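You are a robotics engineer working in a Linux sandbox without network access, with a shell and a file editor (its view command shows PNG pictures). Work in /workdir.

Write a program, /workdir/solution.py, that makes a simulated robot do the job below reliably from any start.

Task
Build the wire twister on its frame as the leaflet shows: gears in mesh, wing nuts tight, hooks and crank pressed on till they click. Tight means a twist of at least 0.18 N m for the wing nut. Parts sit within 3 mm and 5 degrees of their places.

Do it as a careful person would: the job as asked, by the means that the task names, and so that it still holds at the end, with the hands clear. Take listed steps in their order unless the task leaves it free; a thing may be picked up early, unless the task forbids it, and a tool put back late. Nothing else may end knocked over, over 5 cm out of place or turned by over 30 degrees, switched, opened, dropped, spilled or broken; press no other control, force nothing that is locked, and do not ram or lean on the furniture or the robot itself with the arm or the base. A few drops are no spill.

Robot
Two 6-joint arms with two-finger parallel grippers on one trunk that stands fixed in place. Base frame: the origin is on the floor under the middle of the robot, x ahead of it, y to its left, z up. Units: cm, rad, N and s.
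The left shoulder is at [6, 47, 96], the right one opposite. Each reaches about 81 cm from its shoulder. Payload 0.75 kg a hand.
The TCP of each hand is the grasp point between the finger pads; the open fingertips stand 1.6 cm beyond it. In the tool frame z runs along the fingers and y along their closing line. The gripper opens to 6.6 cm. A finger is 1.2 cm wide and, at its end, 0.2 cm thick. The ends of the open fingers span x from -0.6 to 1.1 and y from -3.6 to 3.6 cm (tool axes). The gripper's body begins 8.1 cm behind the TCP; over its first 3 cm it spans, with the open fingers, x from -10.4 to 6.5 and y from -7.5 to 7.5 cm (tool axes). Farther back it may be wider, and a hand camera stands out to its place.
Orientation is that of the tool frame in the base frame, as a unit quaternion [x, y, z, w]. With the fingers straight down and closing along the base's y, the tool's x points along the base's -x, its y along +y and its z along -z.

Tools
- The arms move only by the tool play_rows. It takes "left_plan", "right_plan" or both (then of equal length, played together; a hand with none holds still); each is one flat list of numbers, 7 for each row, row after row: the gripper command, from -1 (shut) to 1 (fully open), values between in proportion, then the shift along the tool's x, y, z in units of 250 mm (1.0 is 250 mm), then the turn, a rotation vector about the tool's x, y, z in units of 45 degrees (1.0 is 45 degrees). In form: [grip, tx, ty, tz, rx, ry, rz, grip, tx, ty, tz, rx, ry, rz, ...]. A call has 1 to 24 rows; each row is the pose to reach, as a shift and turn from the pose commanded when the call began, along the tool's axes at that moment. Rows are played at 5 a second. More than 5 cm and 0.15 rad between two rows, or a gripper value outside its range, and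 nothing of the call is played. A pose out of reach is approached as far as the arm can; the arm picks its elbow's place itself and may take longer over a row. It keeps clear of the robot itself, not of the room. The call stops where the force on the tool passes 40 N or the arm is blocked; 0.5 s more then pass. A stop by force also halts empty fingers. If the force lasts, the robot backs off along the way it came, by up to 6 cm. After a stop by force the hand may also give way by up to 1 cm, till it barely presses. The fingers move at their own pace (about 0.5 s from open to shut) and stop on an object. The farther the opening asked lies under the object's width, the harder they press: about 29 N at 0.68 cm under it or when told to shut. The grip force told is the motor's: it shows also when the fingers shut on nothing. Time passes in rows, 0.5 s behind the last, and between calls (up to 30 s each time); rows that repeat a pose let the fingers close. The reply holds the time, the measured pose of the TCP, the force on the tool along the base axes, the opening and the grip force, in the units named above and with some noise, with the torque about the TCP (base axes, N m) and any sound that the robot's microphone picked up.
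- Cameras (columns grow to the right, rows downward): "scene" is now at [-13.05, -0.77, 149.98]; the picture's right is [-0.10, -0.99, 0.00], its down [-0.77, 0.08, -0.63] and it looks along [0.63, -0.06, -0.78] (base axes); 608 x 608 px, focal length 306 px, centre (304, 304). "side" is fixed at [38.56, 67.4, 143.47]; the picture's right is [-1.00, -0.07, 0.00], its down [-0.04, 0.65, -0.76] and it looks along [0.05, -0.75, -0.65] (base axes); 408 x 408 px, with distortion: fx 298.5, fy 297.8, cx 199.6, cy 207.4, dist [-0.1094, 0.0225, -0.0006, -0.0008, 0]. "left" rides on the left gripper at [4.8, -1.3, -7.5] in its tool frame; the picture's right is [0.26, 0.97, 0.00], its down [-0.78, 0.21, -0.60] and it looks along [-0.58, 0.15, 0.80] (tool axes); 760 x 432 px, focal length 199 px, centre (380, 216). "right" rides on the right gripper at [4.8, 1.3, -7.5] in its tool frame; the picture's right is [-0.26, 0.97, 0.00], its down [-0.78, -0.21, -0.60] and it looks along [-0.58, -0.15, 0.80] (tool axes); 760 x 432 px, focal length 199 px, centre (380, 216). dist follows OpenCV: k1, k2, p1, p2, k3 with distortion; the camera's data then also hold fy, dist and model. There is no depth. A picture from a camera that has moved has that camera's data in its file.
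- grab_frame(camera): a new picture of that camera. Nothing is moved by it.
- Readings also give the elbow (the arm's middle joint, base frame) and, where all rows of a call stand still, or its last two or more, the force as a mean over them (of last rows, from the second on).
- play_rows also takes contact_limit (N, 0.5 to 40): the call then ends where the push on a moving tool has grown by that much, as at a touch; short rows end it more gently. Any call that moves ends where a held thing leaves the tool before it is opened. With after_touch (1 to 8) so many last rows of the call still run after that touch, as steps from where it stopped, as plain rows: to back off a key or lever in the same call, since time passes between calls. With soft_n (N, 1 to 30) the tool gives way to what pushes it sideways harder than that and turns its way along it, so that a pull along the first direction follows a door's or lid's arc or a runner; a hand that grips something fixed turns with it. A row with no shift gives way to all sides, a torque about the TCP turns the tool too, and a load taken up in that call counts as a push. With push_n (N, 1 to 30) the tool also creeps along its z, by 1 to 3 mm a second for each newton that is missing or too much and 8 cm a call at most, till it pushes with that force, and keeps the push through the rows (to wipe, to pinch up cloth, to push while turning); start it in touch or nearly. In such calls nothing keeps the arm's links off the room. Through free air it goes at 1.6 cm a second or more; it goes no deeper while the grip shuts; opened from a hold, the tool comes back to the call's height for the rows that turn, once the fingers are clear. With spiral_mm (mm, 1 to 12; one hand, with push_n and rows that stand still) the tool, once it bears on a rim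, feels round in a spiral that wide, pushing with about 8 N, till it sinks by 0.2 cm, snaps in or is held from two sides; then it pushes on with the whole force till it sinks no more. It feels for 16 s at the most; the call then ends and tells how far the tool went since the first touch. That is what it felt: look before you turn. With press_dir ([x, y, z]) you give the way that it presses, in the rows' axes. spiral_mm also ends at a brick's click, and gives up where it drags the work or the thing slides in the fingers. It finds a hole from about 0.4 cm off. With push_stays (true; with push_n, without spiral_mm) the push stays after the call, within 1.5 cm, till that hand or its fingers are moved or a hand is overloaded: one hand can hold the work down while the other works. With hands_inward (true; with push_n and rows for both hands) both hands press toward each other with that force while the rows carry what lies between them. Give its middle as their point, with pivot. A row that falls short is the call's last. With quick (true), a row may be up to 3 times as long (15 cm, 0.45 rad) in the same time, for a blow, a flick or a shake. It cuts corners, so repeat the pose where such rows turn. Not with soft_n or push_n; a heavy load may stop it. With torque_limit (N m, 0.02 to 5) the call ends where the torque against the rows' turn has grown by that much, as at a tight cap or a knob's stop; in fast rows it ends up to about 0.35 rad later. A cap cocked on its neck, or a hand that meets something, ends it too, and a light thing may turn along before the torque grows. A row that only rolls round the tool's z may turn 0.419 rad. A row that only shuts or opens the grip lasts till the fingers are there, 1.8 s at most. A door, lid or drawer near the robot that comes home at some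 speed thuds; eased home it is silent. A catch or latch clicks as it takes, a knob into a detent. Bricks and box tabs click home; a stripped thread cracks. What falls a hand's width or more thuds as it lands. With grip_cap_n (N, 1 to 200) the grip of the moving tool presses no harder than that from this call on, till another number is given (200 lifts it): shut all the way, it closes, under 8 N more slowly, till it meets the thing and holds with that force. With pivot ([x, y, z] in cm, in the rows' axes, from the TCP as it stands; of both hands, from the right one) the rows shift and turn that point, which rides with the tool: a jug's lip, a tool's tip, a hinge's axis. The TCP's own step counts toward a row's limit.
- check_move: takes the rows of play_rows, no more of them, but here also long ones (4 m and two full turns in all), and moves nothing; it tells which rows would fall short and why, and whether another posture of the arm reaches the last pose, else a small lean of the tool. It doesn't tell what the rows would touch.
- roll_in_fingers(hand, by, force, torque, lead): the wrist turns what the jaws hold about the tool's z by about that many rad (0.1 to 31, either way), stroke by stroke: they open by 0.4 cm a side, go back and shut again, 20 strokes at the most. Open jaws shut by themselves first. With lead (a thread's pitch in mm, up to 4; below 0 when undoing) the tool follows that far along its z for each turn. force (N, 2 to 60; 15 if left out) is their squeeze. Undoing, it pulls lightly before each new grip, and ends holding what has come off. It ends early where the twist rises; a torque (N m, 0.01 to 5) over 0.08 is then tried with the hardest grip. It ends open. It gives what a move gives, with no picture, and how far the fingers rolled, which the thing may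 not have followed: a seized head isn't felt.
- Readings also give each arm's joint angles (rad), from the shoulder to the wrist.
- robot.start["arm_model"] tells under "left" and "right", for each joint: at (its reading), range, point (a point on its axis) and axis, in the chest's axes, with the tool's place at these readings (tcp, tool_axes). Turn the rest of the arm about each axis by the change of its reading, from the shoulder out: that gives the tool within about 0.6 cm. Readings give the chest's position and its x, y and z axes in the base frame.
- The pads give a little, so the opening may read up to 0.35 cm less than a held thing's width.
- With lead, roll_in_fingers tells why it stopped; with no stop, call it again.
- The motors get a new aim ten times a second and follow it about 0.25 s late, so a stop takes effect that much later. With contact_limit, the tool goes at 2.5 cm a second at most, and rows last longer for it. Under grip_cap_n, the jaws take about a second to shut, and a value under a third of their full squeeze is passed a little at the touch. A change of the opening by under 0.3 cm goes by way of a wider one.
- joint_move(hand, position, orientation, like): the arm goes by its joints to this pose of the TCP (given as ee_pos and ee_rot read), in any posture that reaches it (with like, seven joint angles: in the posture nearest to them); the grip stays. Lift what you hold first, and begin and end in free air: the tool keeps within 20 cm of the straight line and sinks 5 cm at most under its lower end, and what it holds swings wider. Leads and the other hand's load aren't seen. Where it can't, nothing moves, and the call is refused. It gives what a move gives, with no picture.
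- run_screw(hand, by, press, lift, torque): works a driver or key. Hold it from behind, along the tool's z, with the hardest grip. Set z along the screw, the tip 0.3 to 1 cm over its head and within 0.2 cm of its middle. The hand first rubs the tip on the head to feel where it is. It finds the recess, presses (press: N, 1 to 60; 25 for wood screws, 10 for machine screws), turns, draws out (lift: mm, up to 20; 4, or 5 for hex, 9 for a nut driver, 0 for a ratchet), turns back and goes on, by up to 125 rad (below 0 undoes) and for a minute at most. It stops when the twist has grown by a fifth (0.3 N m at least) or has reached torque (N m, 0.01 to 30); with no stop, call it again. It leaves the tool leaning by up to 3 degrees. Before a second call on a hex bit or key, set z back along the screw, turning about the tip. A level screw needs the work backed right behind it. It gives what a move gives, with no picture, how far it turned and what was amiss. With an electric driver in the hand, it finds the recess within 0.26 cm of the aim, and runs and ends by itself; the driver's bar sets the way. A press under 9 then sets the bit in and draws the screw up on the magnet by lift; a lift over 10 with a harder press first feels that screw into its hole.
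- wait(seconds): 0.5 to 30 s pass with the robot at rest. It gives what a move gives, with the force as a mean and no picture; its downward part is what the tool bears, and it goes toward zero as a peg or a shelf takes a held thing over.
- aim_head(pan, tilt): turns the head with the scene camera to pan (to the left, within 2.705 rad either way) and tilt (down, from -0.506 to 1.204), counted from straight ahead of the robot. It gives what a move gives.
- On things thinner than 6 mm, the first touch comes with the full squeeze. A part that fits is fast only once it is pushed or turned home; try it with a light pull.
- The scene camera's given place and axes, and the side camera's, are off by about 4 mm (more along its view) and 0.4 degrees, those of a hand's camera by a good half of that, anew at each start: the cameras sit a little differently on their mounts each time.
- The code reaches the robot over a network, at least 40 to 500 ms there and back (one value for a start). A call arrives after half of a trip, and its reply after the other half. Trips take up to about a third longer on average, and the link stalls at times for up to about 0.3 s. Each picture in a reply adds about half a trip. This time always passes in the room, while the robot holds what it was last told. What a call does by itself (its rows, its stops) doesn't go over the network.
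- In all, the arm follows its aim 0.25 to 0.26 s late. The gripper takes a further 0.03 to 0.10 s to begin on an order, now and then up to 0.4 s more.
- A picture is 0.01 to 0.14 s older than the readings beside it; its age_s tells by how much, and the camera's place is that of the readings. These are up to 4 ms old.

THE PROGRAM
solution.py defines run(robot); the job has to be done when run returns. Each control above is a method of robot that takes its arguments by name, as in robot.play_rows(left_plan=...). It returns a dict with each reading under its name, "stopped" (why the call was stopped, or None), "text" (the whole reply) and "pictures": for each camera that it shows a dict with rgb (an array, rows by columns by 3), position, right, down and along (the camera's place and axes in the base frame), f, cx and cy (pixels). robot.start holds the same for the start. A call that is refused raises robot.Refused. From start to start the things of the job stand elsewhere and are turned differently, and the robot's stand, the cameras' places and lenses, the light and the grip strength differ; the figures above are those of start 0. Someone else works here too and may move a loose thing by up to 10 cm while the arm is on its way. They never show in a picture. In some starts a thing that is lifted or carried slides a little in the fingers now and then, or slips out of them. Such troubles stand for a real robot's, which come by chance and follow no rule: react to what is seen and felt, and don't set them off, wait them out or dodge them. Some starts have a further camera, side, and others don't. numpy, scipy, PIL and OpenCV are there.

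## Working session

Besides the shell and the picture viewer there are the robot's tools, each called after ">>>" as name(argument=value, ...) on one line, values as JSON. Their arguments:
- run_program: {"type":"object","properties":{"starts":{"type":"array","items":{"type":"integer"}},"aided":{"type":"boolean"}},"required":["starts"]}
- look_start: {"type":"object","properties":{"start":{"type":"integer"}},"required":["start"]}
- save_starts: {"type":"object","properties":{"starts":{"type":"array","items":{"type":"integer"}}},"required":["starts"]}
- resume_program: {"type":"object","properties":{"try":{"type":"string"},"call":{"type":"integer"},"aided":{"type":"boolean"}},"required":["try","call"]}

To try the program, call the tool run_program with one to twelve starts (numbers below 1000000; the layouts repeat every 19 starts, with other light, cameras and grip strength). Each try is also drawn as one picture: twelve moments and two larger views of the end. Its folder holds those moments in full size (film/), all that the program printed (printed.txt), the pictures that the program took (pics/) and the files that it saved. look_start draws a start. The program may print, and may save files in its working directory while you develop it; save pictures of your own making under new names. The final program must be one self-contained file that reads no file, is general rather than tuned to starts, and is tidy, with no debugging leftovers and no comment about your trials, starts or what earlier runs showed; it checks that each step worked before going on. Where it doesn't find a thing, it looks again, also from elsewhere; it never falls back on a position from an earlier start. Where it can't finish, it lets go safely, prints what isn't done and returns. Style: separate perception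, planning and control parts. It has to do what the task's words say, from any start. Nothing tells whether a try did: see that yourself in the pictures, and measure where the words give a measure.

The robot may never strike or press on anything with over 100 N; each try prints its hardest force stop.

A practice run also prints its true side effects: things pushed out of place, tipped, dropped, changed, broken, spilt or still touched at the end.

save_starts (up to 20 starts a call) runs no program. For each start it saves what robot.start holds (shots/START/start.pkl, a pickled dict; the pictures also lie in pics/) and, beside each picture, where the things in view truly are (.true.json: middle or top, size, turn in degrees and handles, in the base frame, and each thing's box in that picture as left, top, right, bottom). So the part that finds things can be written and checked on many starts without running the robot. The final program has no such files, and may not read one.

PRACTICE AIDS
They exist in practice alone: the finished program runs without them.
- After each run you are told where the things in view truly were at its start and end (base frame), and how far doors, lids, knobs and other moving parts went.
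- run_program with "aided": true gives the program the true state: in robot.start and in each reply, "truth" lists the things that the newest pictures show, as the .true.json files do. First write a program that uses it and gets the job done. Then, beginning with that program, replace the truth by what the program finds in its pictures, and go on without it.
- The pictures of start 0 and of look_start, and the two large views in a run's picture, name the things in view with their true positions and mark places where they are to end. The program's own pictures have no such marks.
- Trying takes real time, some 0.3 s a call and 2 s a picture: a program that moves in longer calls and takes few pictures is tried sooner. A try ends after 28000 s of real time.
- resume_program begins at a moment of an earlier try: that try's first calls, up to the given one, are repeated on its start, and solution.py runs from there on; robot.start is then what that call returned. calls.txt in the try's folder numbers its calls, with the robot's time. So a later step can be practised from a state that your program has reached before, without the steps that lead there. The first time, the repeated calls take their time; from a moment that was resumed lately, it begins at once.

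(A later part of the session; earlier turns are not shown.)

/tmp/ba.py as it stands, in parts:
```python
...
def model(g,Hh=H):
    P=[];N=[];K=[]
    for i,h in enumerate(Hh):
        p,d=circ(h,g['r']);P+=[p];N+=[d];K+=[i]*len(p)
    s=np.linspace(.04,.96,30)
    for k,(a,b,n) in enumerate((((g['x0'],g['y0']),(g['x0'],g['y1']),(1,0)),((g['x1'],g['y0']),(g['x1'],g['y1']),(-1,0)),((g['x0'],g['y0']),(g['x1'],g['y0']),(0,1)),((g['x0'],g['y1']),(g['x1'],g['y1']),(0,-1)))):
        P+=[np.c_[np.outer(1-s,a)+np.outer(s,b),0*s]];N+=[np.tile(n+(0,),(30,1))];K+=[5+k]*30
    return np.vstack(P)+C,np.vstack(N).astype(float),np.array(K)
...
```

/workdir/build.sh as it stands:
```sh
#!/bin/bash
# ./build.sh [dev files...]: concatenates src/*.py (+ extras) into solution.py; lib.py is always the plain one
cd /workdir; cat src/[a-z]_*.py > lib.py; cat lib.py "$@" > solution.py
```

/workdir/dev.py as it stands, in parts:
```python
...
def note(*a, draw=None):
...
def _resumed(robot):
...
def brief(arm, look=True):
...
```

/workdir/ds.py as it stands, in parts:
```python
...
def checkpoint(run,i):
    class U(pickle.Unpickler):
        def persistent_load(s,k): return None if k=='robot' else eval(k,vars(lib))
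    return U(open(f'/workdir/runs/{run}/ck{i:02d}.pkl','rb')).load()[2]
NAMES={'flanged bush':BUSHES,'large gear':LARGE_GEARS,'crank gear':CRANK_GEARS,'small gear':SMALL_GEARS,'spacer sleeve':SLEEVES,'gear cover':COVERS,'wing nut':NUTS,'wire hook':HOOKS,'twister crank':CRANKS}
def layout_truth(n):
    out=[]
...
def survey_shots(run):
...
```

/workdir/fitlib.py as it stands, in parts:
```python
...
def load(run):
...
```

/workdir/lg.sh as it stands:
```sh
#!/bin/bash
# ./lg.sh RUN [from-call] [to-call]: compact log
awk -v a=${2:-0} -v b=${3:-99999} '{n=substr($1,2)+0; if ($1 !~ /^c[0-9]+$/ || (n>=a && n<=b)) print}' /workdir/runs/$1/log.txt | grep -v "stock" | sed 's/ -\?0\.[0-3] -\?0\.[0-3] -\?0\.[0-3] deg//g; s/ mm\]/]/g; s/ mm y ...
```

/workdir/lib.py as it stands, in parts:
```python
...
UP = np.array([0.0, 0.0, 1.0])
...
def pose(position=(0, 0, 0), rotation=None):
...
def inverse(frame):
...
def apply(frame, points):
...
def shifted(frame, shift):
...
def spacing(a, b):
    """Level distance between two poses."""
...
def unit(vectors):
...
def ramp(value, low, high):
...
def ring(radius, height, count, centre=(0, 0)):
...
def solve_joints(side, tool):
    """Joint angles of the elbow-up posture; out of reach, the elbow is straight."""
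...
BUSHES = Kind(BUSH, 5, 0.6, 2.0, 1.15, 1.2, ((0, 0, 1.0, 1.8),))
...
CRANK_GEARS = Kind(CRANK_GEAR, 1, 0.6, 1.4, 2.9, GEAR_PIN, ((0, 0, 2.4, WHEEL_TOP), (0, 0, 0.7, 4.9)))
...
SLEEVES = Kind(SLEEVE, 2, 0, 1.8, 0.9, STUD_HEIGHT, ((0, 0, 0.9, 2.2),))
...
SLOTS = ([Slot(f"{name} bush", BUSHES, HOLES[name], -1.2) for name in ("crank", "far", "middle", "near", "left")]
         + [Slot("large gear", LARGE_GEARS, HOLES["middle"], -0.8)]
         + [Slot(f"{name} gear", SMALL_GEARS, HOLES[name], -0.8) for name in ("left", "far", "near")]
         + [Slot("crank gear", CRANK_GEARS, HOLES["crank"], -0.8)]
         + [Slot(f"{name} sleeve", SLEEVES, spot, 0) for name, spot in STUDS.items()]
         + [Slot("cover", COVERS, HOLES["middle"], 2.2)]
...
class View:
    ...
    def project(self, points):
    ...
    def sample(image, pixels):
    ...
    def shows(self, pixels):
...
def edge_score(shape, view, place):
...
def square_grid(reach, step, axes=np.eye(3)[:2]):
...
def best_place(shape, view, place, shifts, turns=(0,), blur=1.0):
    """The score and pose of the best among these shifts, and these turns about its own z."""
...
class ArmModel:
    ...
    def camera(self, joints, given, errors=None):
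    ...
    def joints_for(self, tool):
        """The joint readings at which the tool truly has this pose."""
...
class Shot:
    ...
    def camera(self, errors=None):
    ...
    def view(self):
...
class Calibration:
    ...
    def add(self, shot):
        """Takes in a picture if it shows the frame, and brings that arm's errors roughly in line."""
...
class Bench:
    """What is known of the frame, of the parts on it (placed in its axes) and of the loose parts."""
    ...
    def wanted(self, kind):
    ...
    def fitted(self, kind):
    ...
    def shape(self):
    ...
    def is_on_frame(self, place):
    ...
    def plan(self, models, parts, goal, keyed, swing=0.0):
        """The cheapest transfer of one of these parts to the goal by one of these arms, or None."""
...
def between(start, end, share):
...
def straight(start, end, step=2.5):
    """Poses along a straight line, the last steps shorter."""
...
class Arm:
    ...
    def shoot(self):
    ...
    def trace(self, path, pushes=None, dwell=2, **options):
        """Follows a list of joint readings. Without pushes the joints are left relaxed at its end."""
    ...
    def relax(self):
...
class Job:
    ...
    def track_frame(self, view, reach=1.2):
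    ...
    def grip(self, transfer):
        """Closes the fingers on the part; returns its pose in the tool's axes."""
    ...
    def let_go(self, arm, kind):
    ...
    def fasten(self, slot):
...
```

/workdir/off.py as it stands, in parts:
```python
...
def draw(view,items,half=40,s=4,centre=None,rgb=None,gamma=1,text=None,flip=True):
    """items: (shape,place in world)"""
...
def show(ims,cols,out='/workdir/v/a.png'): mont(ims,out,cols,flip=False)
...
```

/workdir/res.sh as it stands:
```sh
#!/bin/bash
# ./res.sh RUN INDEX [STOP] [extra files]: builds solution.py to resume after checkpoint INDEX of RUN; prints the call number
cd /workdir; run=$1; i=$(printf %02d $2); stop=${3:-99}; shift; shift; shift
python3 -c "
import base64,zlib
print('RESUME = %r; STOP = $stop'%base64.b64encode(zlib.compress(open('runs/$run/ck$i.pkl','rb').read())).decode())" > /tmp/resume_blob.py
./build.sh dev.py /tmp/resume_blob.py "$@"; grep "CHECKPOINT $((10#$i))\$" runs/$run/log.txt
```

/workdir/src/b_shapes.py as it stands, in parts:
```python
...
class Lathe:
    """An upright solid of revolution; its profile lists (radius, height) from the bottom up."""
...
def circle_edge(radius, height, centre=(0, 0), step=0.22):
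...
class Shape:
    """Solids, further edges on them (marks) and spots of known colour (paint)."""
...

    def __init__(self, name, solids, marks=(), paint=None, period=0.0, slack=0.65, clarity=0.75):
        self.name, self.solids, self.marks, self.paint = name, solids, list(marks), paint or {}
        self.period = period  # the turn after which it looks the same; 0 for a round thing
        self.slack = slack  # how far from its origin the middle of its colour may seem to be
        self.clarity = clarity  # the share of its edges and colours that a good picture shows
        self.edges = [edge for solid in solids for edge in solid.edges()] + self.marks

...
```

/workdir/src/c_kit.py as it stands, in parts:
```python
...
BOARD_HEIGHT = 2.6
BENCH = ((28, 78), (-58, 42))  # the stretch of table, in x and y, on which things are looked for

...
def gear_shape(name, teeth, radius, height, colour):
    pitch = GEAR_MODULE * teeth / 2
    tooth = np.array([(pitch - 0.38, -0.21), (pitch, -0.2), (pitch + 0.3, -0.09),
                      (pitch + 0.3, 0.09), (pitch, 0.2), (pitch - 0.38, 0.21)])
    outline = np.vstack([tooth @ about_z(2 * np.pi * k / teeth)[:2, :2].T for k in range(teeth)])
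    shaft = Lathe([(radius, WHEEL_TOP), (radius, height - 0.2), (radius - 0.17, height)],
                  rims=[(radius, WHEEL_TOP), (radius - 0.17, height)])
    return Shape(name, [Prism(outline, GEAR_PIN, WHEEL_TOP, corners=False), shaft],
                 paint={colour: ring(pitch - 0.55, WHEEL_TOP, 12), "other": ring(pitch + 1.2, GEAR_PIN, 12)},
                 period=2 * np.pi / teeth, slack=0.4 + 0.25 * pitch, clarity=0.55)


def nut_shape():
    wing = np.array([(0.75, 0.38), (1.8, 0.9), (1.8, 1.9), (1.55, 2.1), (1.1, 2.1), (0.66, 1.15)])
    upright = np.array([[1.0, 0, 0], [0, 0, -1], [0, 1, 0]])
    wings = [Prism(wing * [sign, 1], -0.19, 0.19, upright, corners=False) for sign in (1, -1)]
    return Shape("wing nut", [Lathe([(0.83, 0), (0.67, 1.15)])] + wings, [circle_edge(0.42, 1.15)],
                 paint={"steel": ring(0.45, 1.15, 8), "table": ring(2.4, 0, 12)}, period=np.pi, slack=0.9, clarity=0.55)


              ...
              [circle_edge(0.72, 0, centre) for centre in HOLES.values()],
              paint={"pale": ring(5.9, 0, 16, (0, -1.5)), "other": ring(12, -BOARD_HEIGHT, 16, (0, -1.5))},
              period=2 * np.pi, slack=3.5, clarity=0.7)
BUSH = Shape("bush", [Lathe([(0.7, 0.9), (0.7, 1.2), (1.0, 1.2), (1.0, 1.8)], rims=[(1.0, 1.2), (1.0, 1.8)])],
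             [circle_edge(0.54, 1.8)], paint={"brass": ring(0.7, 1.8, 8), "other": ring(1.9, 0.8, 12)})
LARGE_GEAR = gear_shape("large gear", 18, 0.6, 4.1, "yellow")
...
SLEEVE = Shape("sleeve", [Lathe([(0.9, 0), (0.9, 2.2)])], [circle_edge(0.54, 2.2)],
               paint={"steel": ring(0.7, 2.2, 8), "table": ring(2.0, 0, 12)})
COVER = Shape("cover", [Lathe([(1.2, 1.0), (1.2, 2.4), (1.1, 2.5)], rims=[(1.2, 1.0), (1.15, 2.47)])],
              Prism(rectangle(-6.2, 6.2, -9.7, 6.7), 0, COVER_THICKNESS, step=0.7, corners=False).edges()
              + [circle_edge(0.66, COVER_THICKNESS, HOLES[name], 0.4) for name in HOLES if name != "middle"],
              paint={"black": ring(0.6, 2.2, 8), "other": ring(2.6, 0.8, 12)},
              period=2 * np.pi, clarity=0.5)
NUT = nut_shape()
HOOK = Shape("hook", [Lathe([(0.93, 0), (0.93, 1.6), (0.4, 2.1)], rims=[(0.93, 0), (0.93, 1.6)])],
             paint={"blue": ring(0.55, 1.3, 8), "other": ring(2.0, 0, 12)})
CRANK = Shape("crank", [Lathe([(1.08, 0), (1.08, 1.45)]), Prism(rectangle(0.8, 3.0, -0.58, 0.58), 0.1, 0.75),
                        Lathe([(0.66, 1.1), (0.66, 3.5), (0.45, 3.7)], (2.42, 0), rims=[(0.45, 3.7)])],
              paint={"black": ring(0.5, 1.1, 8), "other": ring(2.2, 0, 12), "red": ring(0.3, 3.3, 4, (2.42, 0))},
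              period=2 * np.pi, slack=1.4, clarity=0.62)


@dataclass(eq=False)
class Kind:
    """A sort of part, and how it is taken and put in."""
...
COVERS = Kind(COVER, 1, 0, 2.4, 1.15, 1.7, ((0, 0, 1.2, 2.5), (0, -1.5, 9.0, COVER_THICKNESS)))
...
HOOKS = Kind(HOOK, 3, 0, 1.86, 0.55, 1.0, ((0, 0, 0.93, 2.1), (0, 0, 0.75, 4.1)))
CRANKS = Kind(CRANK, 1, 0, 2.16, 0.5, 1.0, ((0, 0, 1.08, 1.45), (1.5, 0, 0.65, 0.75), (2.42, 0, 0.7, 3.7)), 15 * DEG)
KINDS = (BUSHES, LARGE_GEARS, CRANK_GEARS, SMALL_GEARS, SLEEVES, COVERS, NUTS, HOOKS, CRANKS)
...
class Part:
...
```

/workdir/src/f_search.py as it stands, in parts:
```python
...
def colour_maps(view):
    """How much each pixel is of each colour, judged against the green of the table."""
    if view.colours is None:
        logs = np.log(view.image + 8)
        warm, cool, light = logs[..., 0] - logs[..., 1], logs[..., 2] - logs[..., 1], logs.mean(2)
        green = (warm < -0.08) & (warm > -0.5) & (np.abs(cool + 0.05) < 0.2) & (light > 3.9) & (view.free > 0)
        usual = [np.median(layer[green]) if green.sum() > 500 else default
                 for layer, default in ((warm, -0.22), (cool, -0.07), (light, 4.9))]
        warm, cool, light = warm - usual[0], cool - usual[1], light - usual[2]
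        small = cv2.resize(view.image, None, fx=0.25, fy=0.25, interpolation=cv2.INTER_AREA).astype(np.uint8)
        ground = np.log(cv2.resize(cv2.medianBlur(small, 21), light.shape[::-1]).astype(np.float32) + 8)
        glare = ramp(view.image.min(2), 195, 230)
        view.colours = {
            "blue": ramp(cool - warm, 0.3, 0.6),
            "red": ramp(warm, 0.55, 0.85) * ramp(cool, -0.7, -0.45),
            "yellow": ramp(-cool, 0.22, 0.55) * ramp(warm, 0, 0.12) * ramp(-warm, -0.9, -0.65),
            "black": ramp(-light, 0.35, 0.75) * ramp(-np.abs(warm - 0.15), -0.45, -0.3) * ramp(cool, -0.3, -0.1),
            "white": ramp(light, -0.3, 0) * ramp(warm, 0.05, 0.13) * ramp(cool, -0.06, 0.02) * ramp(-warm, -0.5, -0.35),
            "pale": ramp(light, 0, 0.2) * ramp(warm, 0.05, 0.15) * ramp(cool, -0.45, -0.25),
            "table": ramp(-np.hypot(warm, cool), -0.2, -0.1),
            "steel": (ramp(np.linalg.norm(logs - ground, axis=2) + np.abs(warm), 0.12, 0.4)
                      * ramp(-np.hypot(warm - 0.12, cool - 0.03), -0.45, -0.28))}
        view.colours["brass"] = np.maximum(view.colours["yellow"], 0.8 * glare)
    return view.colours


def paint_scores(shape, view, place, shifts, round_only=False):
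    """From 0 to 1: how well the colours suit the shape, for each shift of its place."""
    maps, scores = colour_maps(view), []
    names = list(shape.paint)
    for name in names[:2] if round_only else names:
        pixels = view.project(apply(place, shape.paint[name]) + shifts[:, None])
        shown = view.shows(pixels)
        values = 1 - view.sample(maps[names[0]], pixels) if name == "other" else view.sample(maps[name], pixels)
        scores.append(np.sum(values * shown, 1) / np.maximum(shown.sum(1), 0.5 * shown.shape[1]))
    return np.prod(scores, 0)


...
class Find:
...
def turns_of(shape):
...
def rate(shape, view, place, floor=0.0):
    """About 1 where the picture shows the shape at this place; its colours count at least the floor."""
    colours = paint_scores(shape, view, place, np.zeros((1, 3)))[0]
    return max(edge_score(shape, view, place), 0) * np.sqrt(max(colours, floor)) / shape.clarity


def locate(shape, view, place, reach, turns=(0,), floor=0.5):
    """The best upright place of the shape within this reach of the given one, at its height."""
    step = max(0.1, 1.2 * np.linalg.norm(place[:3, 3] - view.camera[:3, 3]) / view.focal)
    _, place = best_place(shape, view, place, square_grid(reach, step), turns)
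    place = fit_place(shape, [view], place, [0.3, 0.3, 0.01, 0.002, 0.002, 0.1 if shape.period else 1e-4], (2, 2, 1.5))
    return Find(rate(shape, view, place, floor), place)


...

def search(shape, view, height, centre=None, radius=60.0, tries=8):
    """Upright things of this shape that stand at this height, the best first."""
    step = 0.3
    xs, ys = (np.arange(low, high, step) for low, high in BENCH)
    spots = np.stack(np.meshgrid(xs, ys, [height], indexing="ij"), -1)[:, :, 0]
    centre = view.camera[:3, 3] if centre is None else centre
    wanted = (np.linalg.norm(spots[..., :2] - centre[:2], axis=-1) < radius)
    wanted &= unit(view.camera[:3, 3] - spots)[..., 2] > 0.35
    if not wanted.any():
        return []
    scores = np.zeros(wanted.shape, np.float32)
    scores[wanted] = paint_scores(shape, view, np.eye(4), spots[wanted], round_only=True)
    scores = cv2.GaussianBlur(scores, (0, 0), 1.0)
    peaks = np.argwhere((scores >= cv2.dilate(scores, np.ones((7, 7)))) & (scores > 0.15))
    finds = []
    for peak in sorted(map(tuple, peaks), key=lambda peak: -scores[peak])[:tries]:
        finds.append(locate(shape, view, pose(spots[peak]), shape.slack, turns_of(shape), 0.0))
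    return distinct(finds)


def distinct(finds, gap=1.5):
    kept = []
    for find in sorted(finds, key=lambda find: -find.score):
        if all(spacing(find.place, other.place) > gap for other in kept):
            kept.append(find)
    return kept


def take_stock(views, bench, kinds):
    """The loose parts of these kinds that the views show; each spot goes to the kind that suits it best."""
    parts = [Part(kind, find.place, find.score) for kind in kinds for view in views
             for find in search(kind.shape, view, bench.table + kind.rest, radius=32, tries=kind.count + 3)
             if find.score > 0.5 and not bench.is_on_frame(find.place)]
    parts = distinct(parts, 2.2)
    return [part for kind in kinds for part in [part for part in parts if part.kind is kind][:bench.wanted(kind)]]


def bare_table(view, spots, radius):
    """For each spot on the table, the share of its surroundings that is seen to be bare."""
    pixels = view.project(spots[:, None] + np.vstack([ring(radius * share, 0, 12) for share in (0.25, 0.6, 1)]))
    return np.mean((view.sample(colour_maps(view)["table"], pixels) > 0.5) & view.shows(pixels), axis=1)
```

```bash
cd /workdir && python3 - <<'EOF'
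p='src/f_search.py'; s=open(p).read()
a=s.index("def paint_scores("); b=s.index("@dataclass\nclass Find")
s=s[:a]+'''def colour_map(view, name):
    """A colour's map; "not red" and the like stand for any other colour."""
    maps = colour_maps(view)
    return 1 - maps[name[4:]] if name.startswith("not ") else maps[name]


def paint_score(shape, view, place):
    """From 0 to 1: how well the colours suit the shape at this place."""
    score = 1.0
    for name, points in shape.paint.items():
        pixels = view.project(apply(place, points))
        shown = view.shows(pixels)
        score *= np.sum(view.sample(colour_map(view, name), pixels) * shown) / max(shown.sum(), 0.5 * len(shown))
    return score


def paint_map(shape, view, spots):
    """How well the shape's two rings of colour suit, for each spot of a level grid."""
    scores, step = 1.0, spots[1, 0, 0] - spots[0, 0, 0]
    for name, points in list(shape.paint.items())[:2]:
        pixels = view.project(spots + points[0, 2] * UP)
        shown = view.shows(pixels).astype(np.float32)
        cells = np.round(points[:, :2] / step).astype(int)
        kernel = np.zeros((2 * np.abs(cells).max() + 1,) * 2, np.float32)
        np.add.at(kernel, tuple((cells + len(kernel) // 2).T), 1 / len(cells))
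        total, share = (cv2.filter2D(layer, -1, kernel) for layer in (view.sample(colour_map(view, name), pixels) * shown, shown))
        scores = scores * total / np.maximum(share, 0.5)
    return cv2.GaussianBlur(scores, (0, 0), 1.0)


'''+s[b:]
s=s.replace("""    colours = paint_scores(shape, view, place, np.zeros((1, 3)))[0]
    return max(edge_score(shape, view, place), 0) * np.sqrt(max(colours, floor)) / shape.clarity""",
"""    return max(edge_score(shape, view, place), 0) * np.sqrt(max(paint_score(shape, view, place), floor)) / shape.clarity""")
s=s.replace("""    step = max(0.1, 1.2 * np.linalg.norm(place[:3, 3] - view.camera[:3, 3]) / view.focal)
    _, place = best_place(shape, view, place, square_grid(reach, step), turns)
""","""    _, place = best_place(shape, view, place, pixel_grid(view, place, reach), turns)
""")
s=s.replace("def locate(","""def pixel_grid(view, place, reach):
    return square_grid(reach, max(0.1, 1.2 * np.linalg.norm(place[:3, 3] - view.camera[:3, 3]) / view.focal))


def locate(""")
a=s.index("def search("); b=s.index("def distinct(")
s=s[:a]+'''def bench_grid(height, step):
    return np.stack(np.meshgrid(*(np.arange(*span, step) for span in BENCH), [height], indexing="ij"), -1)[:, :, 0]


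def search(shape, view, height, radius, count):
    """Upright things of this shape that stand at this height near the camera, the best first."""
    spots = bench_grid(height, 0.25)
    scores = paint_map(shape, view, spots) * (np.linalg.norm(spots[..., :2] - view.camera[:2, 3], axis=-1) < radius)
    peaks = np.argwhere((scores >= cv2.dilate(scores, np.ones((9, 9)))) & (scores > 0.15))
    hints = []
    for peak in sorted(map(tuple, peaks), key=lambda peak: -scores[peak])[:count + 12]:
        start, core = pose(spots[peak]), shape.core or shape
        score, place = best_place(core, view, start, pixel_grid(view, start, shape.slack), turns_of(core))
        hints.append(Find(score * np.sqrt(scores[peak]), place))
    hints = [hint for hint in distinct(hints)[:count + 1] if hint.score > 0.15]
    return distinct([locate(shape, view, hint.place, 0.3, turns_of(shape) if shape.core else (0,), 0.0) for hint in hints])


'''+s[b:]
a=s.index("def take_stock("); b=s.index("def bare_table(")
s=s[:a]+'''def sight_parts(view, bench, kinds):
    """The loose parts of these kinds that the view seems to show."""
    return [Part(kind, find.place, find.score) for kind in kinds
            for find in search(kind.shape, view, bench.table + kind.rest, 32, bench.wanted(kind))
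            if find.score > 0.5 and not bench.is_on_frame(find.place)]


def take_stock(sighted, bench):
    """Gives each spot to the kind that suits it best, and keeps as many parts as are wanted."""
    parts = distinct(sighted, 2.2)
    return [part for kind in KINDS for part in [part for part in parts if part.kind is kind][:bench.wanted(kind)]]


'''+s[b:]
open(p,'w').write(s)

p='src/b_shapes.py'; s=open(p).read()
s=s.replace("period=0.0, slack=0.65, clarity=0.75):","period=0.0, slack=0.65, clarity=0.75, core=None):")
s=s.replace("        self.edges = [edge for solid in solids","        self.core = core  # a round piece of it, which can be found before its turn is known\n        self.edges = [edge for solid in solids")
open(p,'w').write(s)

p='src/c_kit.py'; s=open(p).read()
s=s.replace('''"other": ring(pitch + 1.2''','''f"not {colour}": ring(pitch + 1.2''')
s=s.replace('''"other": ring(12, -BOARD''','''"not pale": ring(12, -BOARD''')
s=s.replace('''"other": ring(1.9, 0.8, 12)})''','''"not brass": ring(1.9, 0.8, 12), "not table": ring(1.6, 1.2, 12)})''')
s=s.replace('''"other": ring(2.6, 0.8, 12)},
              period=2 * np.pi, clarity=0.5)''','''"not black": ring(2.6, 0.8, 12)},
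              period=2 * np.pi, clarity=0.5, core=Shape("knob", [KNOB]))''')
s=s.replace('''COVER = Shape("cover", [Lathe([(1.2, 1.0), (1.2, 2.4), (1.1, 2.5)], rims=[(1.2, 1.0), (1.15, 2.47)])],''','''KNOB = Lathe([(1.2, 1.0), (1.2, 2.4), (1.1, 2.5)], rims=[(1.2, 1.0), (1.15, 2.47)])
COVER = Shape("cover", [KNOB],''')
s=s.replace('''"other": ring(2.0, 0, 12)})''','''"not blue": ring(2.0, 0, 12)})''')
s=s.replace('''CRANK = Shape("crank", [Lathe([(1.08, 0), (1.08, 1.45)]), ''','''CRANK_HUB = Lathe([(1.08, 0), (1.08, 1.45)])
CRANK = Shape("crank", [CRANK_HUB, ''')
s=s.replace('''"other": ring(2.2, 0, 12), ''','''"not black": ring(2.2, 0, 12), ''')
s=s.replace("period=2 * np.pi, slack=1.4, clarity=0.62)","period=2 * np.pi, slack=1.4, clarity=0.62, core=Shape(\"hub\", [CRANK_HUB]))")
s=s.replace('''    return Shape("wing nut", [Lathe([(0.83, 0), (0.67, 1.15)])] + wings, [circle_edge(0.42, 1.15)],
                 paint={"steel": ring(0.45, 1.15, 8), "table": ring(2.4, 0, 12)}, period=np.pi, slack=0.9, clarity=0.55)''',
'''    hub = Shape("hub", [Lathe([(0.83, 0), (0.67, 1.15)])], [circle_edge(0.42, 1.15)])
    return Shape("wing nut", hub.solids + wings, hub.marks, period=np.pi, slack=0.9, clarity=0.55, core=hub,
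                 paint={"steel": ring(0.45, 1.15, 8), "table": ring(2.4, 0, 12)})''')
s=s.replace("BENCH = ((28, 78), (-58, 42))","BENCH = ((24, 78), (-58, 44))")
open(p,'w').write(s)
EOF
./build.sh; cat > /tmp/t3.py <<'EOF'
import sys;sys.path.insert(0,'/workdir')
from ds import *
cv2.setNumThreads(1)
out={}
for s in map(int,sys.argv[2:]):
    sh,b=survey_shots(f'031_start{s}');t=time.time();S=[]
    for i,x in enumerate(sh):
        if i%4==3 : continue
        v=x.view()
        for p in sight_parts(v,b,KINDS): S.append((i,KINDS.index(p.kind),p.place,p.score))
    out[s]=(S,len(sh),time.time()-t)
pickle.dump(out,open(sys.argv[1],'wb'))
EOF
cat > /tmp/t4.py <<'EOF'
import sys;sys.path.insert(0,'/workdir')
from ds import *
R={**pickle.load(open('/tmp/sa.pkl','rb')),**pickle.load(open('/tmp/sb.pkl','rb'))}
for s,(S,n,t) in sorted(R.items()):
    b=checkpoint(f'031_start{s}',0)['bench'];T=layout_truth(s);off=b.frame[:2,3]-(56.5,-3.52)
    def true(k,pl):
        c=apply(pl,(0,-1.5,0))[:2] if KINDS[k] is COVERS else pl[:2,3]
        return next((e for e in T if np.linalg.norm(np.array(e['centre'][:2])+off-c)<1.3),None)
    first=[Part(KINDS[k],pl,sc) for i,k,pl,sc in S if i<8];P=take_stock(first,b)
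    miss=[k.shape.name for k in KINDS if sum(p.kind is k for p in P)<k.count]
    wrong=[(p.kind.shape.name,*p.place[:2,3].round(0),round(p.score,2)) for p in P if p.kind not in (HOOKS,CRANKS) and NAMES.get((true(KINDS.index(p.kind),p.place) or {}).get('name')) is not p.kind]
    fp=[(KINDS[k].shape.name,i,*pl[:2,3].round(0),round(sc,2)) for i,k,pl,sc in S if (KINDS[k] not in (HOOKS,CRANKS) and NAMES.get((true(k,pl) or {}).get('name')) is not KINDS[k]) or (KINDS[k] in (HOOKS,CRANKS) and not any(p.kind is KINDS[k] and spacing(p.place,pl)<.8 for p in P))]
    f=lambda L:' '.join('%s(%s)'%(x[0],','.join('%g'%y for y in x[1:])) for x in L)
    print(s,'%.0fs/%d'%(t,n),'MISS',miss,'WRONG',f(wrong),'| low',f([(p.kind.shape.name,round(p.score,2)) for p in P if p.score<.8]),'| fp',f(sorted(fp,key=lambda x:-x[-1])[:4]))
EOF
export OMP_NUM_THREADS=1 OPENBLAS_NUM_THREADS=1; (python3 /tmp/t3.py /tmp/sa.pkl 20 21 22 23 24 25 & python3 /tmp/t3.py /tmp/sb.pkl 26 27 28 29 30 31; wait); python3 /tmp/t4.py
```

```text
20 12s/8 MISS [] WRONG  | low crank gear(0.74) cover(0.78) wing nut(0.65) | fp sleeve(5,59,17,0.78) sleeve(0,31,-32,0.77) wing nut(5,59,18,0.64) wing nut(5,58,28,0.5)
21 38s/23 MISS ['crank'] WRONG  | low bush(0.7) bush(0.68) bush(0.61) crank gear(0.74) cover(0.67) | fp sleeve(1,50,-31,0.83) sleeve(9,42,-16,0.8) sleeve(1,42,-31,0.74) sleeve(9,50,-31,0.71)
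22 26s/16 MISS ['cover'] WRONG sleeve(60,19,0.54) | low sleeve(0.54) crank(0.74) | fp sleeve(9,38,-29,0.65) sleeve(0,38,-29,0.62) sleeve(8,38,-28,0.61) bush(10,74,-15,0.59)
23 27s/16 MISS ['crank'] WRONG sleeve(34,-31,0.8) | low bush(0.71) bush(0.69) sleeve(0.8) cover(0.63) | fp crank(8,34,-32,1.29) sleeve(0,34,-31,0.8) sleeve(8,34,-31,0.73) crank(0,34,-32,0.6)
24 17s/10 MISS ['crank'] WRONG sleeve(48,-32,0.67) | low bush(0.76) bush(0.71) sleeve(0.67) cover(0.65) | fp crank(9,48,-32,1.21) crank(8,48,-32,0.86) sleeve(1,41,-26,0.83) sleeve(1,48,-32,0.67)
25 25s/16 MISS ['bush'] WRONG  | low bush(0.67) bush(0.59) bush(0.52) crank gear(0.73) cover(0.72) | fp sleeve(0,36,-32,0.72) sleeve(1,46,-28,0.66) sleeve(8,36,-15,0.57) sleeve(6,61,17,0.55)
26 43s/24 MISS ['cover', 'crank'] WRONG  | low bush(0.8) bush(0.72) bush(0.72) crank gear(0.78) small gear(0.8) wing nut(0.73) | fp sleeve(8,36,-28,0.75) sleeve(0,36,-28,0.72) sleeve(9,42,-22,0.65) sleeve(16,36,-28,0.64)
27 24s/16 MISS ['crank gear', 'sleeve'] WRONG  | low cover(0.64) | fp sleeve(0,43,-33,0.73) sleeve(1,43,-33,0.72) sleeve(8,43,-33,0.71) sleeve(1,44,-28,0.69)
28 41s/24 MISS ['bush', 'cover', 'crank'] WRONG sleeve(49,-29,0.79) | low bush(0.68) sleeve(0.79) | fp crank(9,49,-29,1.11) sleeve(9,47,-20,0.83) sleeve(1,49,-29,0.79) sleeve(9,49,-29,0.73)
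29 26s/16 MISS ['bush', 'crank'] WRONG sleeve(35,-26,0.84) | low bush(0.8) | fp crank(8,35,-26,1.29) sleeve(0,35,-26,0.84) sleeve(8,35,-26,0.78) sleeve(0,35,-16,0.55)
30 24s/16 MISS ['crank'] WRONG sleeve(36,-24,0.74) | low crank gear(0.76) sleeve(0.74) | fp crank(8,36,-24,1.15) sleeve(0,36,-24,0.74) sleeve(8,36,-24,0.74) sleeve(14,56,17,0.73)
31 12s/8 MISS [] WRONG  | low crank gear(0.74) wing nut(0.53) | fp sleeve(0,36,-32,0.78) sleeve(1,42,-23,0.53) sleeve(5,56,17,0.51)
```

```bash
cd /workdir && cat > /tmp/t5.py <<'EOF'
import sys;sys.path.insert(0,'/workdir')
from ds import *
ims=[]
def case(s,kind,xy,idx,yaw=None):
    sh,b=survey_shots(f'031_start{s}');off=b.frame[:2,3]-(56.5,-3.52)
    for i in idx:
        v=sh[i].view();pl=pose((*(np.array(xy)+off),b.table+kind.rest))
        f=locate(kind.shape,v,pl,1.0,turns_of(kind.shape),0)
        maps=[round(float(np.mean(v.sample(colour_map(v,n),v.project(apply(f.place,p))))),2) for n,p in kind.shape.paint.items()]
        print(s,kind.shape.name,i,'score %.2f edge %.2f'%(f.score,edge_score(kind.shape,v,f.place)),maps,'d %.0f'%np.linalg.norm(v.camera[:3,3]-pl[:3,3]),[(round(x.score,2),*x.place[:2,3].round(0)) for x in search(kind.shape,v,b.table+kind.rest,32,kind.count)][:6].__repr__().replace('np.float64',''))
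        h=25 if kind is not COVERS else 75
        ims.append(draw(v,[(kind.shape,f.place)],h,150//h//1 if h==75 else 6,text=f'{s} {i}',centre=v.project(f.place[:3,3]+UP)))
case(23,CRANKS,(33.8,-32.5),[0]);case(28,CRANKS,(48.9,-28.8),[0,1]);case(29,CRANKS,(35,-26),[0])
case(22,COVERS,(59.6,18.6),[5,6]);case(26,COVERS,(61.5,18.3),[5,6])
case(28,BUSHES,(40.1,10),[4]);case(25,BUSHES,[e['centre'][:2] for e in layout_truth(25) if 'bush' in e['name']][2],[4])
T=layout_truth(27);case(27,CRANK_GEARS,[e['centre'][:2] for e in T if 'crank gear' in e['name']][0],[2])
for e in T:
    if 'sleeve' in e['name']: case(27,SLEEVES,e['centre'][:2],[5 if e['centre'][0]<55 else 6])
show(ims,5)
EOF
python3 /tmp/t5.py
```

```text
23 crank 0 score 0.59 edge 0.77 [0.23, 0.99, 1.0] d 28 [((0.6), (34.0), (-32.0)), ((0.0), (43.0), (-17.0))]
28 crank 0 score 0.00 edge 0.02 [1.0, 0.41, 0.0] d 31 [((0.0), (44.0), (-13.0)), ((0.0), (50.0), (-14.0))]
28 crank 1 score 0.00 edge 0.76 [0.0, 0.98, 0.97] d 28 [((0.0), (49.0), (-29.0)), ((0.0), (51.0), (-13.0))]
29 crank 0 score 0.00 edge 0.78 [0.0, 1.0, 0.95] d 28 [((0.0), (35.0), (-26.0)), ((0.0), (56.0), (-9.0))]
22 cover 5 score 0.00 edge 0.50 [1.0, 0.5] d 32 [((0.0), (58.0), (19.0))]
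22 cover 6 score 0.34 edge 0.53 [0.1, 1.0] d 27 [((0.34), (60.0), (19.0)), ((0.19), (62.0), (5.0))]
26 cover 5 score 0.00 edge 0.52 [1.0, 0.5] d 33 [((0.14), (48.0), (24.0)), ((0.1), (47.0), (16.0))]
26 cover 6 score 0.42 edge 0.69 [0.09, 1.0] d 28 [((0.42), (61.0), (18.0)), ((0.15), (61.0), (5.0))]
28 bush 4 score 0.45 edge 0.66 [0.28, 0.98, 0.97] d 29 [((1.03), (40.0), (-0.0)), ((0.88), (40.0), (15.0)), ((0.84), (41.0), (20.0)), ((0.68), (40.0), (5.0)), ((0.45), (40.0), (10.0)), ((0.12), (53.0), (-6.0))]
25 bush 4 score 0.67 edge 0.87 [0.33, 1.0, 1.0] d 28 [((0.81), (40.0), (24.0)), ((0.67), (39.0), (19.0)), ((0.59), (37.0), (14.0)), ((0.52), (35.0), (10.0)), ((0.44), (42.0), (28.0))]
27 crank gear 2 score 0.61 edge 0.37 [0.83, 1.0] d 30 []
27 sleeve 5 score 1.00 edge 0.78 [1.0, 0.93] d 30 [((1.0), (52.0), (27.0)), ((0.27), (43.0), (22.0)), ((0.0), (61.0), (34.0))]
27 sleeve 6 score 1.06 edge 0.84 [1.0, 0.9] d 31 [((1.0), (52.0), (27.0)), ((0.55), (61.0), (17.0)), ((0.35), (59.0), (32.0))]
```

View /workdir/v/a.png

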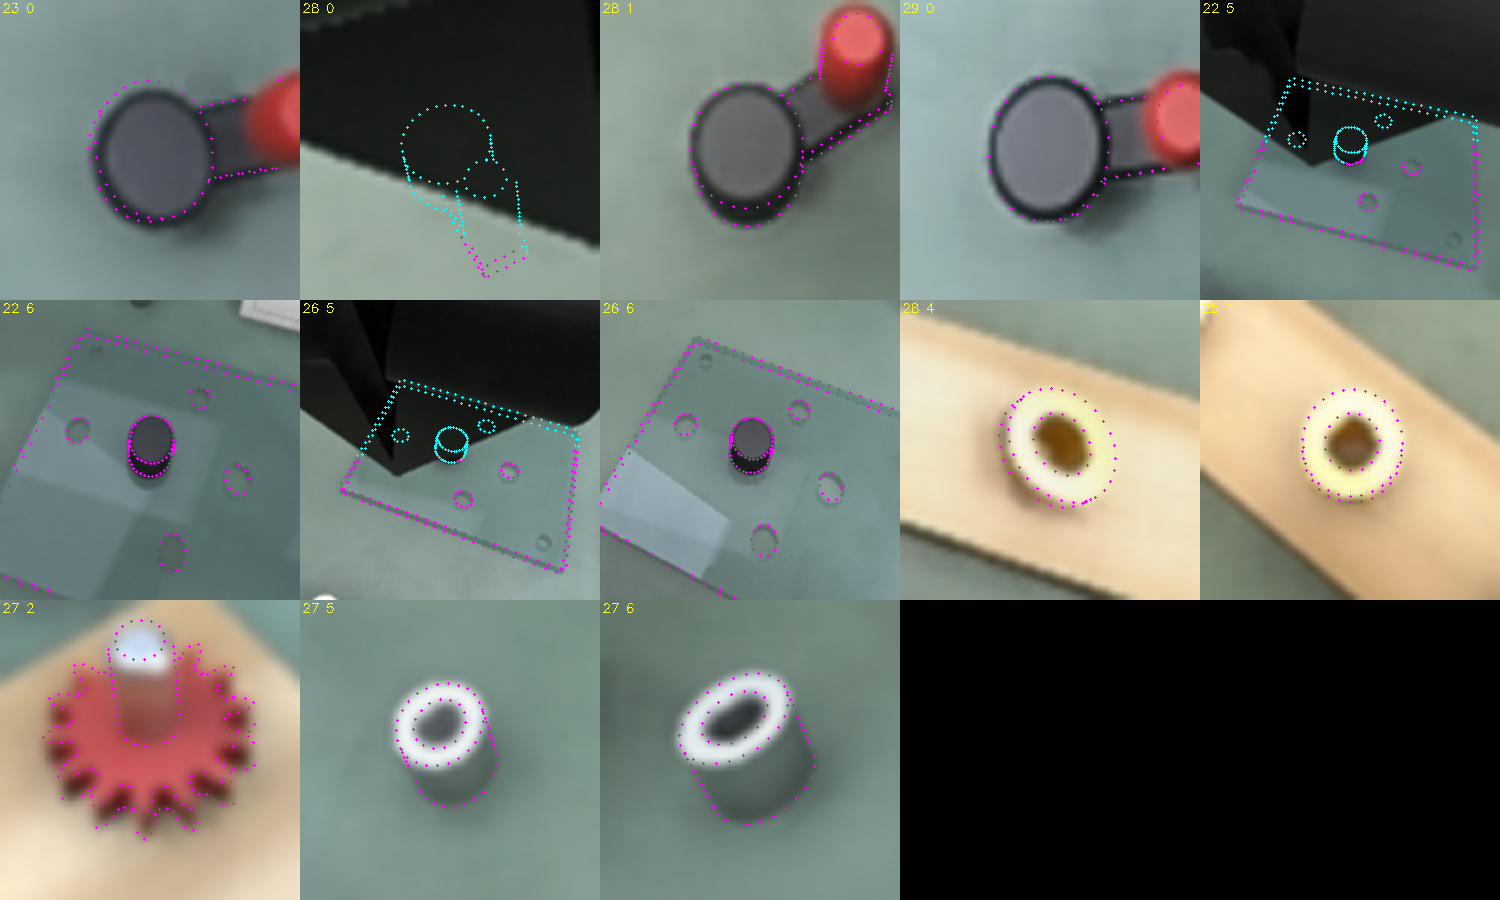

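```bash
cd /workdir && python3 - <<'EOF'
p='src/f_search.py'; s=open(p).read()
s=s.replace("        glare = ramp(view.image.min(2), 195, 230)\n","""        glare = ramp(view.image[..., 1], 215, 240)
        grey = ramp(warm, 0.06, 0.14) * ramp(-warm, -0.55, -0.4) * ramp(cool, -0.1, 0) * ramp(-cool, -0.45, -0.3)
""")
s=s.replace("""        view.colours["brass"] =""","""        view.colours["black"] = np.maximum(view.colours["black"], grey * ramp(-light, -0.2, 0))
        view.colours["brass"] =""")
s=s.replace("if hint.score > 0.15]","if hint.score > 0.08]")
open(p,'w').write(s)
p='src/c_kit.py'; s=open(p).read()
s=s.replace('''"table": ring(2.0, 0, 12)})''','''"table": ring(2.0, 0, 12)}, slack=1.2, clarity=0.88)''')
s=s.replace("period=2 * np.pi, clarity=0.5, core","period=2 * np.pi, slack=1.0, clarity=0.5, core")
open(p,'w').write(s)
EOF
./build.sh; export OMP_NUM_THREADS=1 OPENBLAS_NUM_THREADS=1; (python3 /tmp/t3.py /tmp/sa.pkl 20 21 22 23 24 25 & python3 /tmp/t3.py /tmp/sb.pkl 26 27 28 29 30 31; wait); python3 /tmp/t4.py
```

```text
20 14s/8 MISS [] WRONG  | low crank gear(0.74) wing nut(0.65) | fp sleeve(0,31,-32,0.65) sleeve(5,59,17,0.65) wing nut(5,59,18,0.64) wing nut(5,58,28,0.5)
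21 44s/23 MISS ['crank'] WRONG  | low crank gear(0.74) | fp crank(9,50,-31,0.98) sleeve(1,50,-31,0.71) sleeve(9,42,-16,0.68) crank(17,50,-31,0.67)
22 25s/16 MISS [] WRONG  | low  | fp bush(10,74,-15,0.59) hook(12,46,39,0.57) sleeve(9,38,-29,0.55) sleeve(0,38,-29,0.53)
23 30s/16 MISS [] WRONG  | low  | fp sleeve(0,34,-31,0.68) sleeve(8,34,-31,0.62) sleeve(9,44,-17,0.5)
24 18s/10 MISS [] WRONG  | low  | fp sleeve(1,41,-26,0.71) sleeve(1,48,-32,0.57)
25 24s/16 MISS [] WRONG  | low crank gear(0.73) | fp sleeve(0,36,-32,0.61) sleeve(8,36,-32,0.6) sleeve(1,46,-28,0.56) wing nut(14,54,34,0.54)
26 45s/24 MISS [] WRONG  | low bush(0.77) crank gear(0.78) small gear(0.8) wing nut(0.73) crank(0.79) | fp sleeve(8,36,-28,0.64) sleeve(0,36,-28,0.62) sleeve(9,42,-22,0.55) sleeve(16,36,-28,0.55)
27 28s/16 MISS [] WRONG  | low crank gear(0.61) | fp sleeve(0,43,-33,0.62) sleeve(1,43,-33,0.61) wing nut(13,61,17,0.61) sleeve(8,43,-32,0.6)
28 41s/24 MISS [] WRONG  | low bush(0.68) bush(0.66) | fp sleeve(9,47,-20,0.71) sleeve(1,49,-29,0.67) sleeve(9,49,-29,0.62) wing nut(12,47,15,0.59)
29 27s/16 MISS [] WRONG  | low bush(0.78) | fp sleeve(0,35,-26,0.71) sleeve(8,35,-26,0.67) wing nut(5,51,18,0.51)
30 22s/16 MISS [] WRONG  | low crank gear(0.76) | fp sleeve(0,36,-24,0.63) sleeve(8,36,-24,0.63) sleeve(14,56,17,0.62) sleeve(1,43,-17,0.61)
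31 13s/8 MISS [] WRONG  | low crank gear(0.74) wing nut(0.53) | fp sleeve(0,36,-32,0.66)
```

```bash
cd /workdir
cat > /tmp/x5.py <<'EOF'

def dragtest(job, shift, lift):
    bench, cover = job.bench, job.bench.fitted(COVERS).place
    goal = shifted(bench.frame, shift)
    transfer = bench.plan(job.models, [Part(COVERS, bench.frame @ cover)], goal @ cover, True)
    arm, held = job.arms[transfer.side], job.grip(transfer)
    start = arm.tool; end = shifted(start, shift); way = unit(np.array(shift, float))
    push, pushed = 5 * way + lift * UP, 0 * UP
    for share in np.arange(1, 6) / 5:
        stage = between(start, end, share)
        path = [arm.model.joints_for(t) for t in straight(arm.tool, stage, 0.5)]
        free = arm.trace(path, np.linspace(pushed, push, len(path) + 1)[1:], dwell=3)[0]
        note("drawn", lift, arm.miss(stage), push, "dq0 %.0f" % (1000 * (solve_joints(arm.side, arm.aim)[0] - arm.joints[0])), arm.force, brief(arm, share in (.6,)))
        if not free: break
        pushed, push = push, push + 0.8 * arm.miss(stage)[:3] * (1, 1, 0)
    arm.relax()
    bench.frame = shifted(bench.frame, ((arm.tool @ held) - bench.frame @ cover)[:3, 3] * (1, 1, 0))
    job.let_go(arm, COVERS); job.track_frame(arm.shoot().view(), 1.5)
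    note("after", [(t["name"][:9], t["centre"], t["yaw"], t["tilt"]) for t in _TRUTH if "cover" in t["name"] or "nut" in t["name"]])
def experiment(robot):
    job,_=_resumed(robot)
    b=job.bench=Bench(); b.frame,b.table,b.loose=job.frame,job.table,job.loose; job.models=[a.model for a in job.arms.values()]
    b.built={s:Part(p.kind,inverse(b.frame)@p.place) for s,p in zip(SLOTS,job.built)}
    for a in job.arms.values(): a.aim_is_known=False; a.clicked=False
    job.fasten(SLOTS[13])
    dragtest(job, (0, 12, 0), 3); dragtest(job, (0, -12, 0), 3)
    dragtest(job, (0, 12, 0), 6); dragtest(job, (0, -12, 0), 6)
EOF
./res.sh 017_start0 14 99 /tmp/x5.py && python3 -c "import solution"; rm -f log.txt
```

```text
c384 CHECKPOINT 14
```

>>> resume_program(try="017_start0", call=384, aided=true)

```text
start 0: the program ran to its end; ended at 1332 s after 195 calls; force stops 0; side effects: none; picture: runs/032_start0/film.png
truly, at the start (base frame, cm): flanged bush middle [35.6, 25.4, 75.5], turned -86.0 degrees; flanged bush middle [36.0, 20.4, 75.5], turned -86.0 degrees; flanged bush middle [36.4, 15.5, 75.5], turned -86.0 degrees; flanged bush middle [36.7, 10.5, 75.5], turned -86.0 degrees; flanged bush middle [37.1, 5.5, 75.5], turned -86.0 degrees; large gear middle [67.1, -22.8, 76.6], turned -85.0 degrees; small gear middle [57.2, -22.3, 77.0], turned -85.0 degrees; small gear middle [61.1, -27.8, 77.0], turned -85.0 degrees; small gear middle [58.2, -33.8, 77.0], turned -85.0 degrees; crank gear middle [67.8, -31.6, 77.0], turned -85.0 degrees; spacer sleeve middle [46.9, 29.6, 75.1], turned -109.0 degrees; spacer sleeve middle [51.8, 22.5, 75.1], turned -58.0 degrees; gear cover middle [62.8, 15.4, 75.2], turned -93.0 degrees; wing nut middle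 [42.2, -22.3, 75.0], turned -79.0 degrees; wing nut middle [46.2, -18.9, 75.0], turned -93.0 degrees; wire hook middle [47.6, -40.6, 76.1], turned -94.0 degrees
truly, at the end (base frame, cm): flanged bush middle [52.9, -4.9, 76.3], turned -164.0 degrees; flanged bush middle [58.6, -0.1, 77.1], turned -89.0 degrees; flanged bush middle [57.0, -4.0, 76.3], turned -123.0 degrees; flanged bush middle [59.8, -7.2, 76.3], turned -123.0 degrees; flanged bush middle [55.5, -8.6, 76.3], turned -123.0 degrees; large gear middle [57.0, -4.0, 77.8], turned -98.0 degrees; small gear middle [59.9, -7.2, 78.2], turned -52.0 degrees; small gear middle [54.6, 17.0, 75.5], turned -100.0 degrees; small gear middle [52.9, -4.9, 78.2], turned -94.0 degrees; crank gear middle [55.5, -8.6, 78.2], turned -56.0 degrees; spacer sleeve middle [49.9, -10.3, 77.7], turned 169.0 degrees; spacer sleeve middle [63.0, -0.7, 77.7], turned -57.0 degrees; gear cover middle [56.6, -5.5, 80.0], turned -108.0 degrees; wing nut middle [50.0, -10.3, 80.6], turned -71.0 degrees; wing nut middle [46.2, -18.9, 75.0], turned -93.0 degrees; wire hook middle [47.6, -40.6, 76.1], turned -94.0 degrees
```

```bash
cd /workdir; ./lg.sh 032_start0 480 | grep -E "drawn|after|TEXT|frame|SETBACK" | cut -c1-210
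```

```text
c488 TEXT play_rows stopped in row 11 (right hand): the torque grew by the amount asked; the commanded pose is now the measured one
c492 frame .63 [-.3 -.4 .0] #7
c499 TEXT play_rows stopped in row 14 (right hand): the torque grew by the amount asked; the commanded pose is now the measured one
c503 frame .60 [0 .4 .0] #9
c513 drawn 3 [7.6 10.5 -.5 mm .8 .0 .3 deg] [. 5. 3.] dq0 55 [ 18.54 -23.5 -10.26] 
c514 drawn 3 [12.7 15.9 -1.2 mm .8 .2 1.2 deg] [.61 5.84 3. ] dq0 76 [ 13.66 -22.41 -9.94] 
c516 drawn 3 [14.5 18.2 -1.3 mm .7 .4 1.7 deg] [1.63 7.11 3. ] dq0 95 [ 11.07 -21.14 -9.29] cover [55.2, .1] -89.0 z78.8
c517 drawn 3 [12.1 19.0 -1.6 mm .7 .6 1.9 deg] [2.79 8.56 3. ] dq0 111 [ 5.9 -19.86 -9.01] 
c518 drawn 3 [5.9 10.4 -1.8 mm .3 .7 .8 deg] [ 3.76 10.08 3. ] dq0 110 [ 6.8 -18.54 -9. ] 
c523 frame .47 [1.9 -2.5 .0 mm 0 0 -1.5 deg] #13
c523 after ((gear cove (56.10 5.60 80.00) -91.00 0) (wing nut (51.20 -.90 80.60) -55.00 0) (wing nut (46.20 -18.90 75.00) -93.00 0))
c533 drawn 3 [-7.8 -13.8 .9 mm -.3 -.2 -1.1 deg] [ . -5. 3.] dq0 -62 [-13.94 17.77 4.01] 
c534 drawn 3 [-16.1 -20.1 .8 mm -.3 0 -2.4 deg] [-.62 -6.1 3. ] dq0 -84 [-10.16 19.17 1.54] 
c536 drawn 3 [-17.1 -18.6 .3 mm .4 .2 -2.8 deg] [-1.91 -7.71 3. ] dq0 -102 [-8.41 20.53 -.59] cover [57.5, .6] -96.0 z78.8
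c537 drawn 3 [-13.1 -11.3 -.1 mm .5 0 -2.0 deg] [-3.28 -9.2 3. ] dq0 -111 [-6.86 20.75 -.42] 
c538 drawn 3 [-8.0 -5.7 -.2 mm .4 .2 -1.4 deg] [ -4.33 -10.1 3. ] dq0 -113 [-8.82 23.86 -.89] 
c543 frame .18 [-4.7 4.1 0 mm 0 .0 -5.3 deg] #16
c543 after ((gear cove (56.40 -5.40 80.00) -101.00 0) (wing nut (50.40 -11.00 80.60) -64.00 0) (wing nut (46.20 -18.90 75.00) -93.00 0))
c550 drawn 6 [6.7 10.2 -.8 mm 1.1 0 .1 deg] [. 5. 6.] dq0 55 [ 21.98 -25.14 -13.55] 
c551 drawn 6 [11.2 14.7 -1.1 mm .8 -.1 .7 deg] [.54 5.81 6. ] dq0 74 [ 15.37 -22.3 -13.58] 
c553 drawn 6 [10.9 15.6 -1.5 mm .7 .1 1.3 deg] [1.44 6.99 6. ] dq0 88 [ 12.73 -20.87 -12.66] cover [55.4, .0] -99.0 z78.8
c554 drawn 6 [7.5 13.7 -1.9 mm .7 .4 1.2 deg] [2.31 8.24 6. ] dq0 96 [ 9.49 -19.39 -12.05] 
c555 drawn 6 [1.3 6.2 -2.3] [2.9 9.33 6. ] dq0 93 [ 9.18 -17.8 -12.36] 
c560 frame .45 [.8 -2.3 .0 mm 0 .0 -7.4 deg] #19
c560 after ((gear cove (56.40 5.70 80.00) -99.00 0) (wing nut (50.70 -.10 80.60) -61.00 0) (wing nut (46.20 -18.90 75.00) -93.00 0))
c569 drawn 6 [-8.2 -11.7 .2 mm -.2 -.1 -1.4 deg] [ . -5. 6.] dq0 -57 [-11.86 16.04 1.11] 
c570 drawn 6 [-12.6 -16.4 -.1 mm -.4 .1 -2.1 deg] [-.66 -5.94 6. ] dq0 -75 [-10.55 17.23 -1.84] 
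c572 drawn 6 [-13.3 -14.2 -1.1 mm -.2 0 -2.2 deg] [-1.67 -7.25 6. ] dq0 -86 [-10. 18.02 -1.76] cover [57.4, .3] -104.0 z78.8
c573 drawn 6 [-9.2 -8.5 -1.9 mm .2 .1 -1.5 deg] [-2.73 -8.38 6. ] dq0 -93 [-9.75 19.08 -1.55] 
c574 drawn 6 [-5.8 -3.8 -2.7 mm .5 .4 -.8 deg] [-3.47 -9.06 6. ] dq0 -96 [-10.11 20.76 -1.8 ] 
c579 frame .34 [-3.5 5.3 .0 mm 0 .0 -8.1 deg] #22
c579 after ((gear cove (56.60 -5.50 80.00) -108.00 0) (wing nut (50.00 -10.30 80.60) -71.00 0) (wing nut (46.20 -18.90 75.00) -93.00 0))
```

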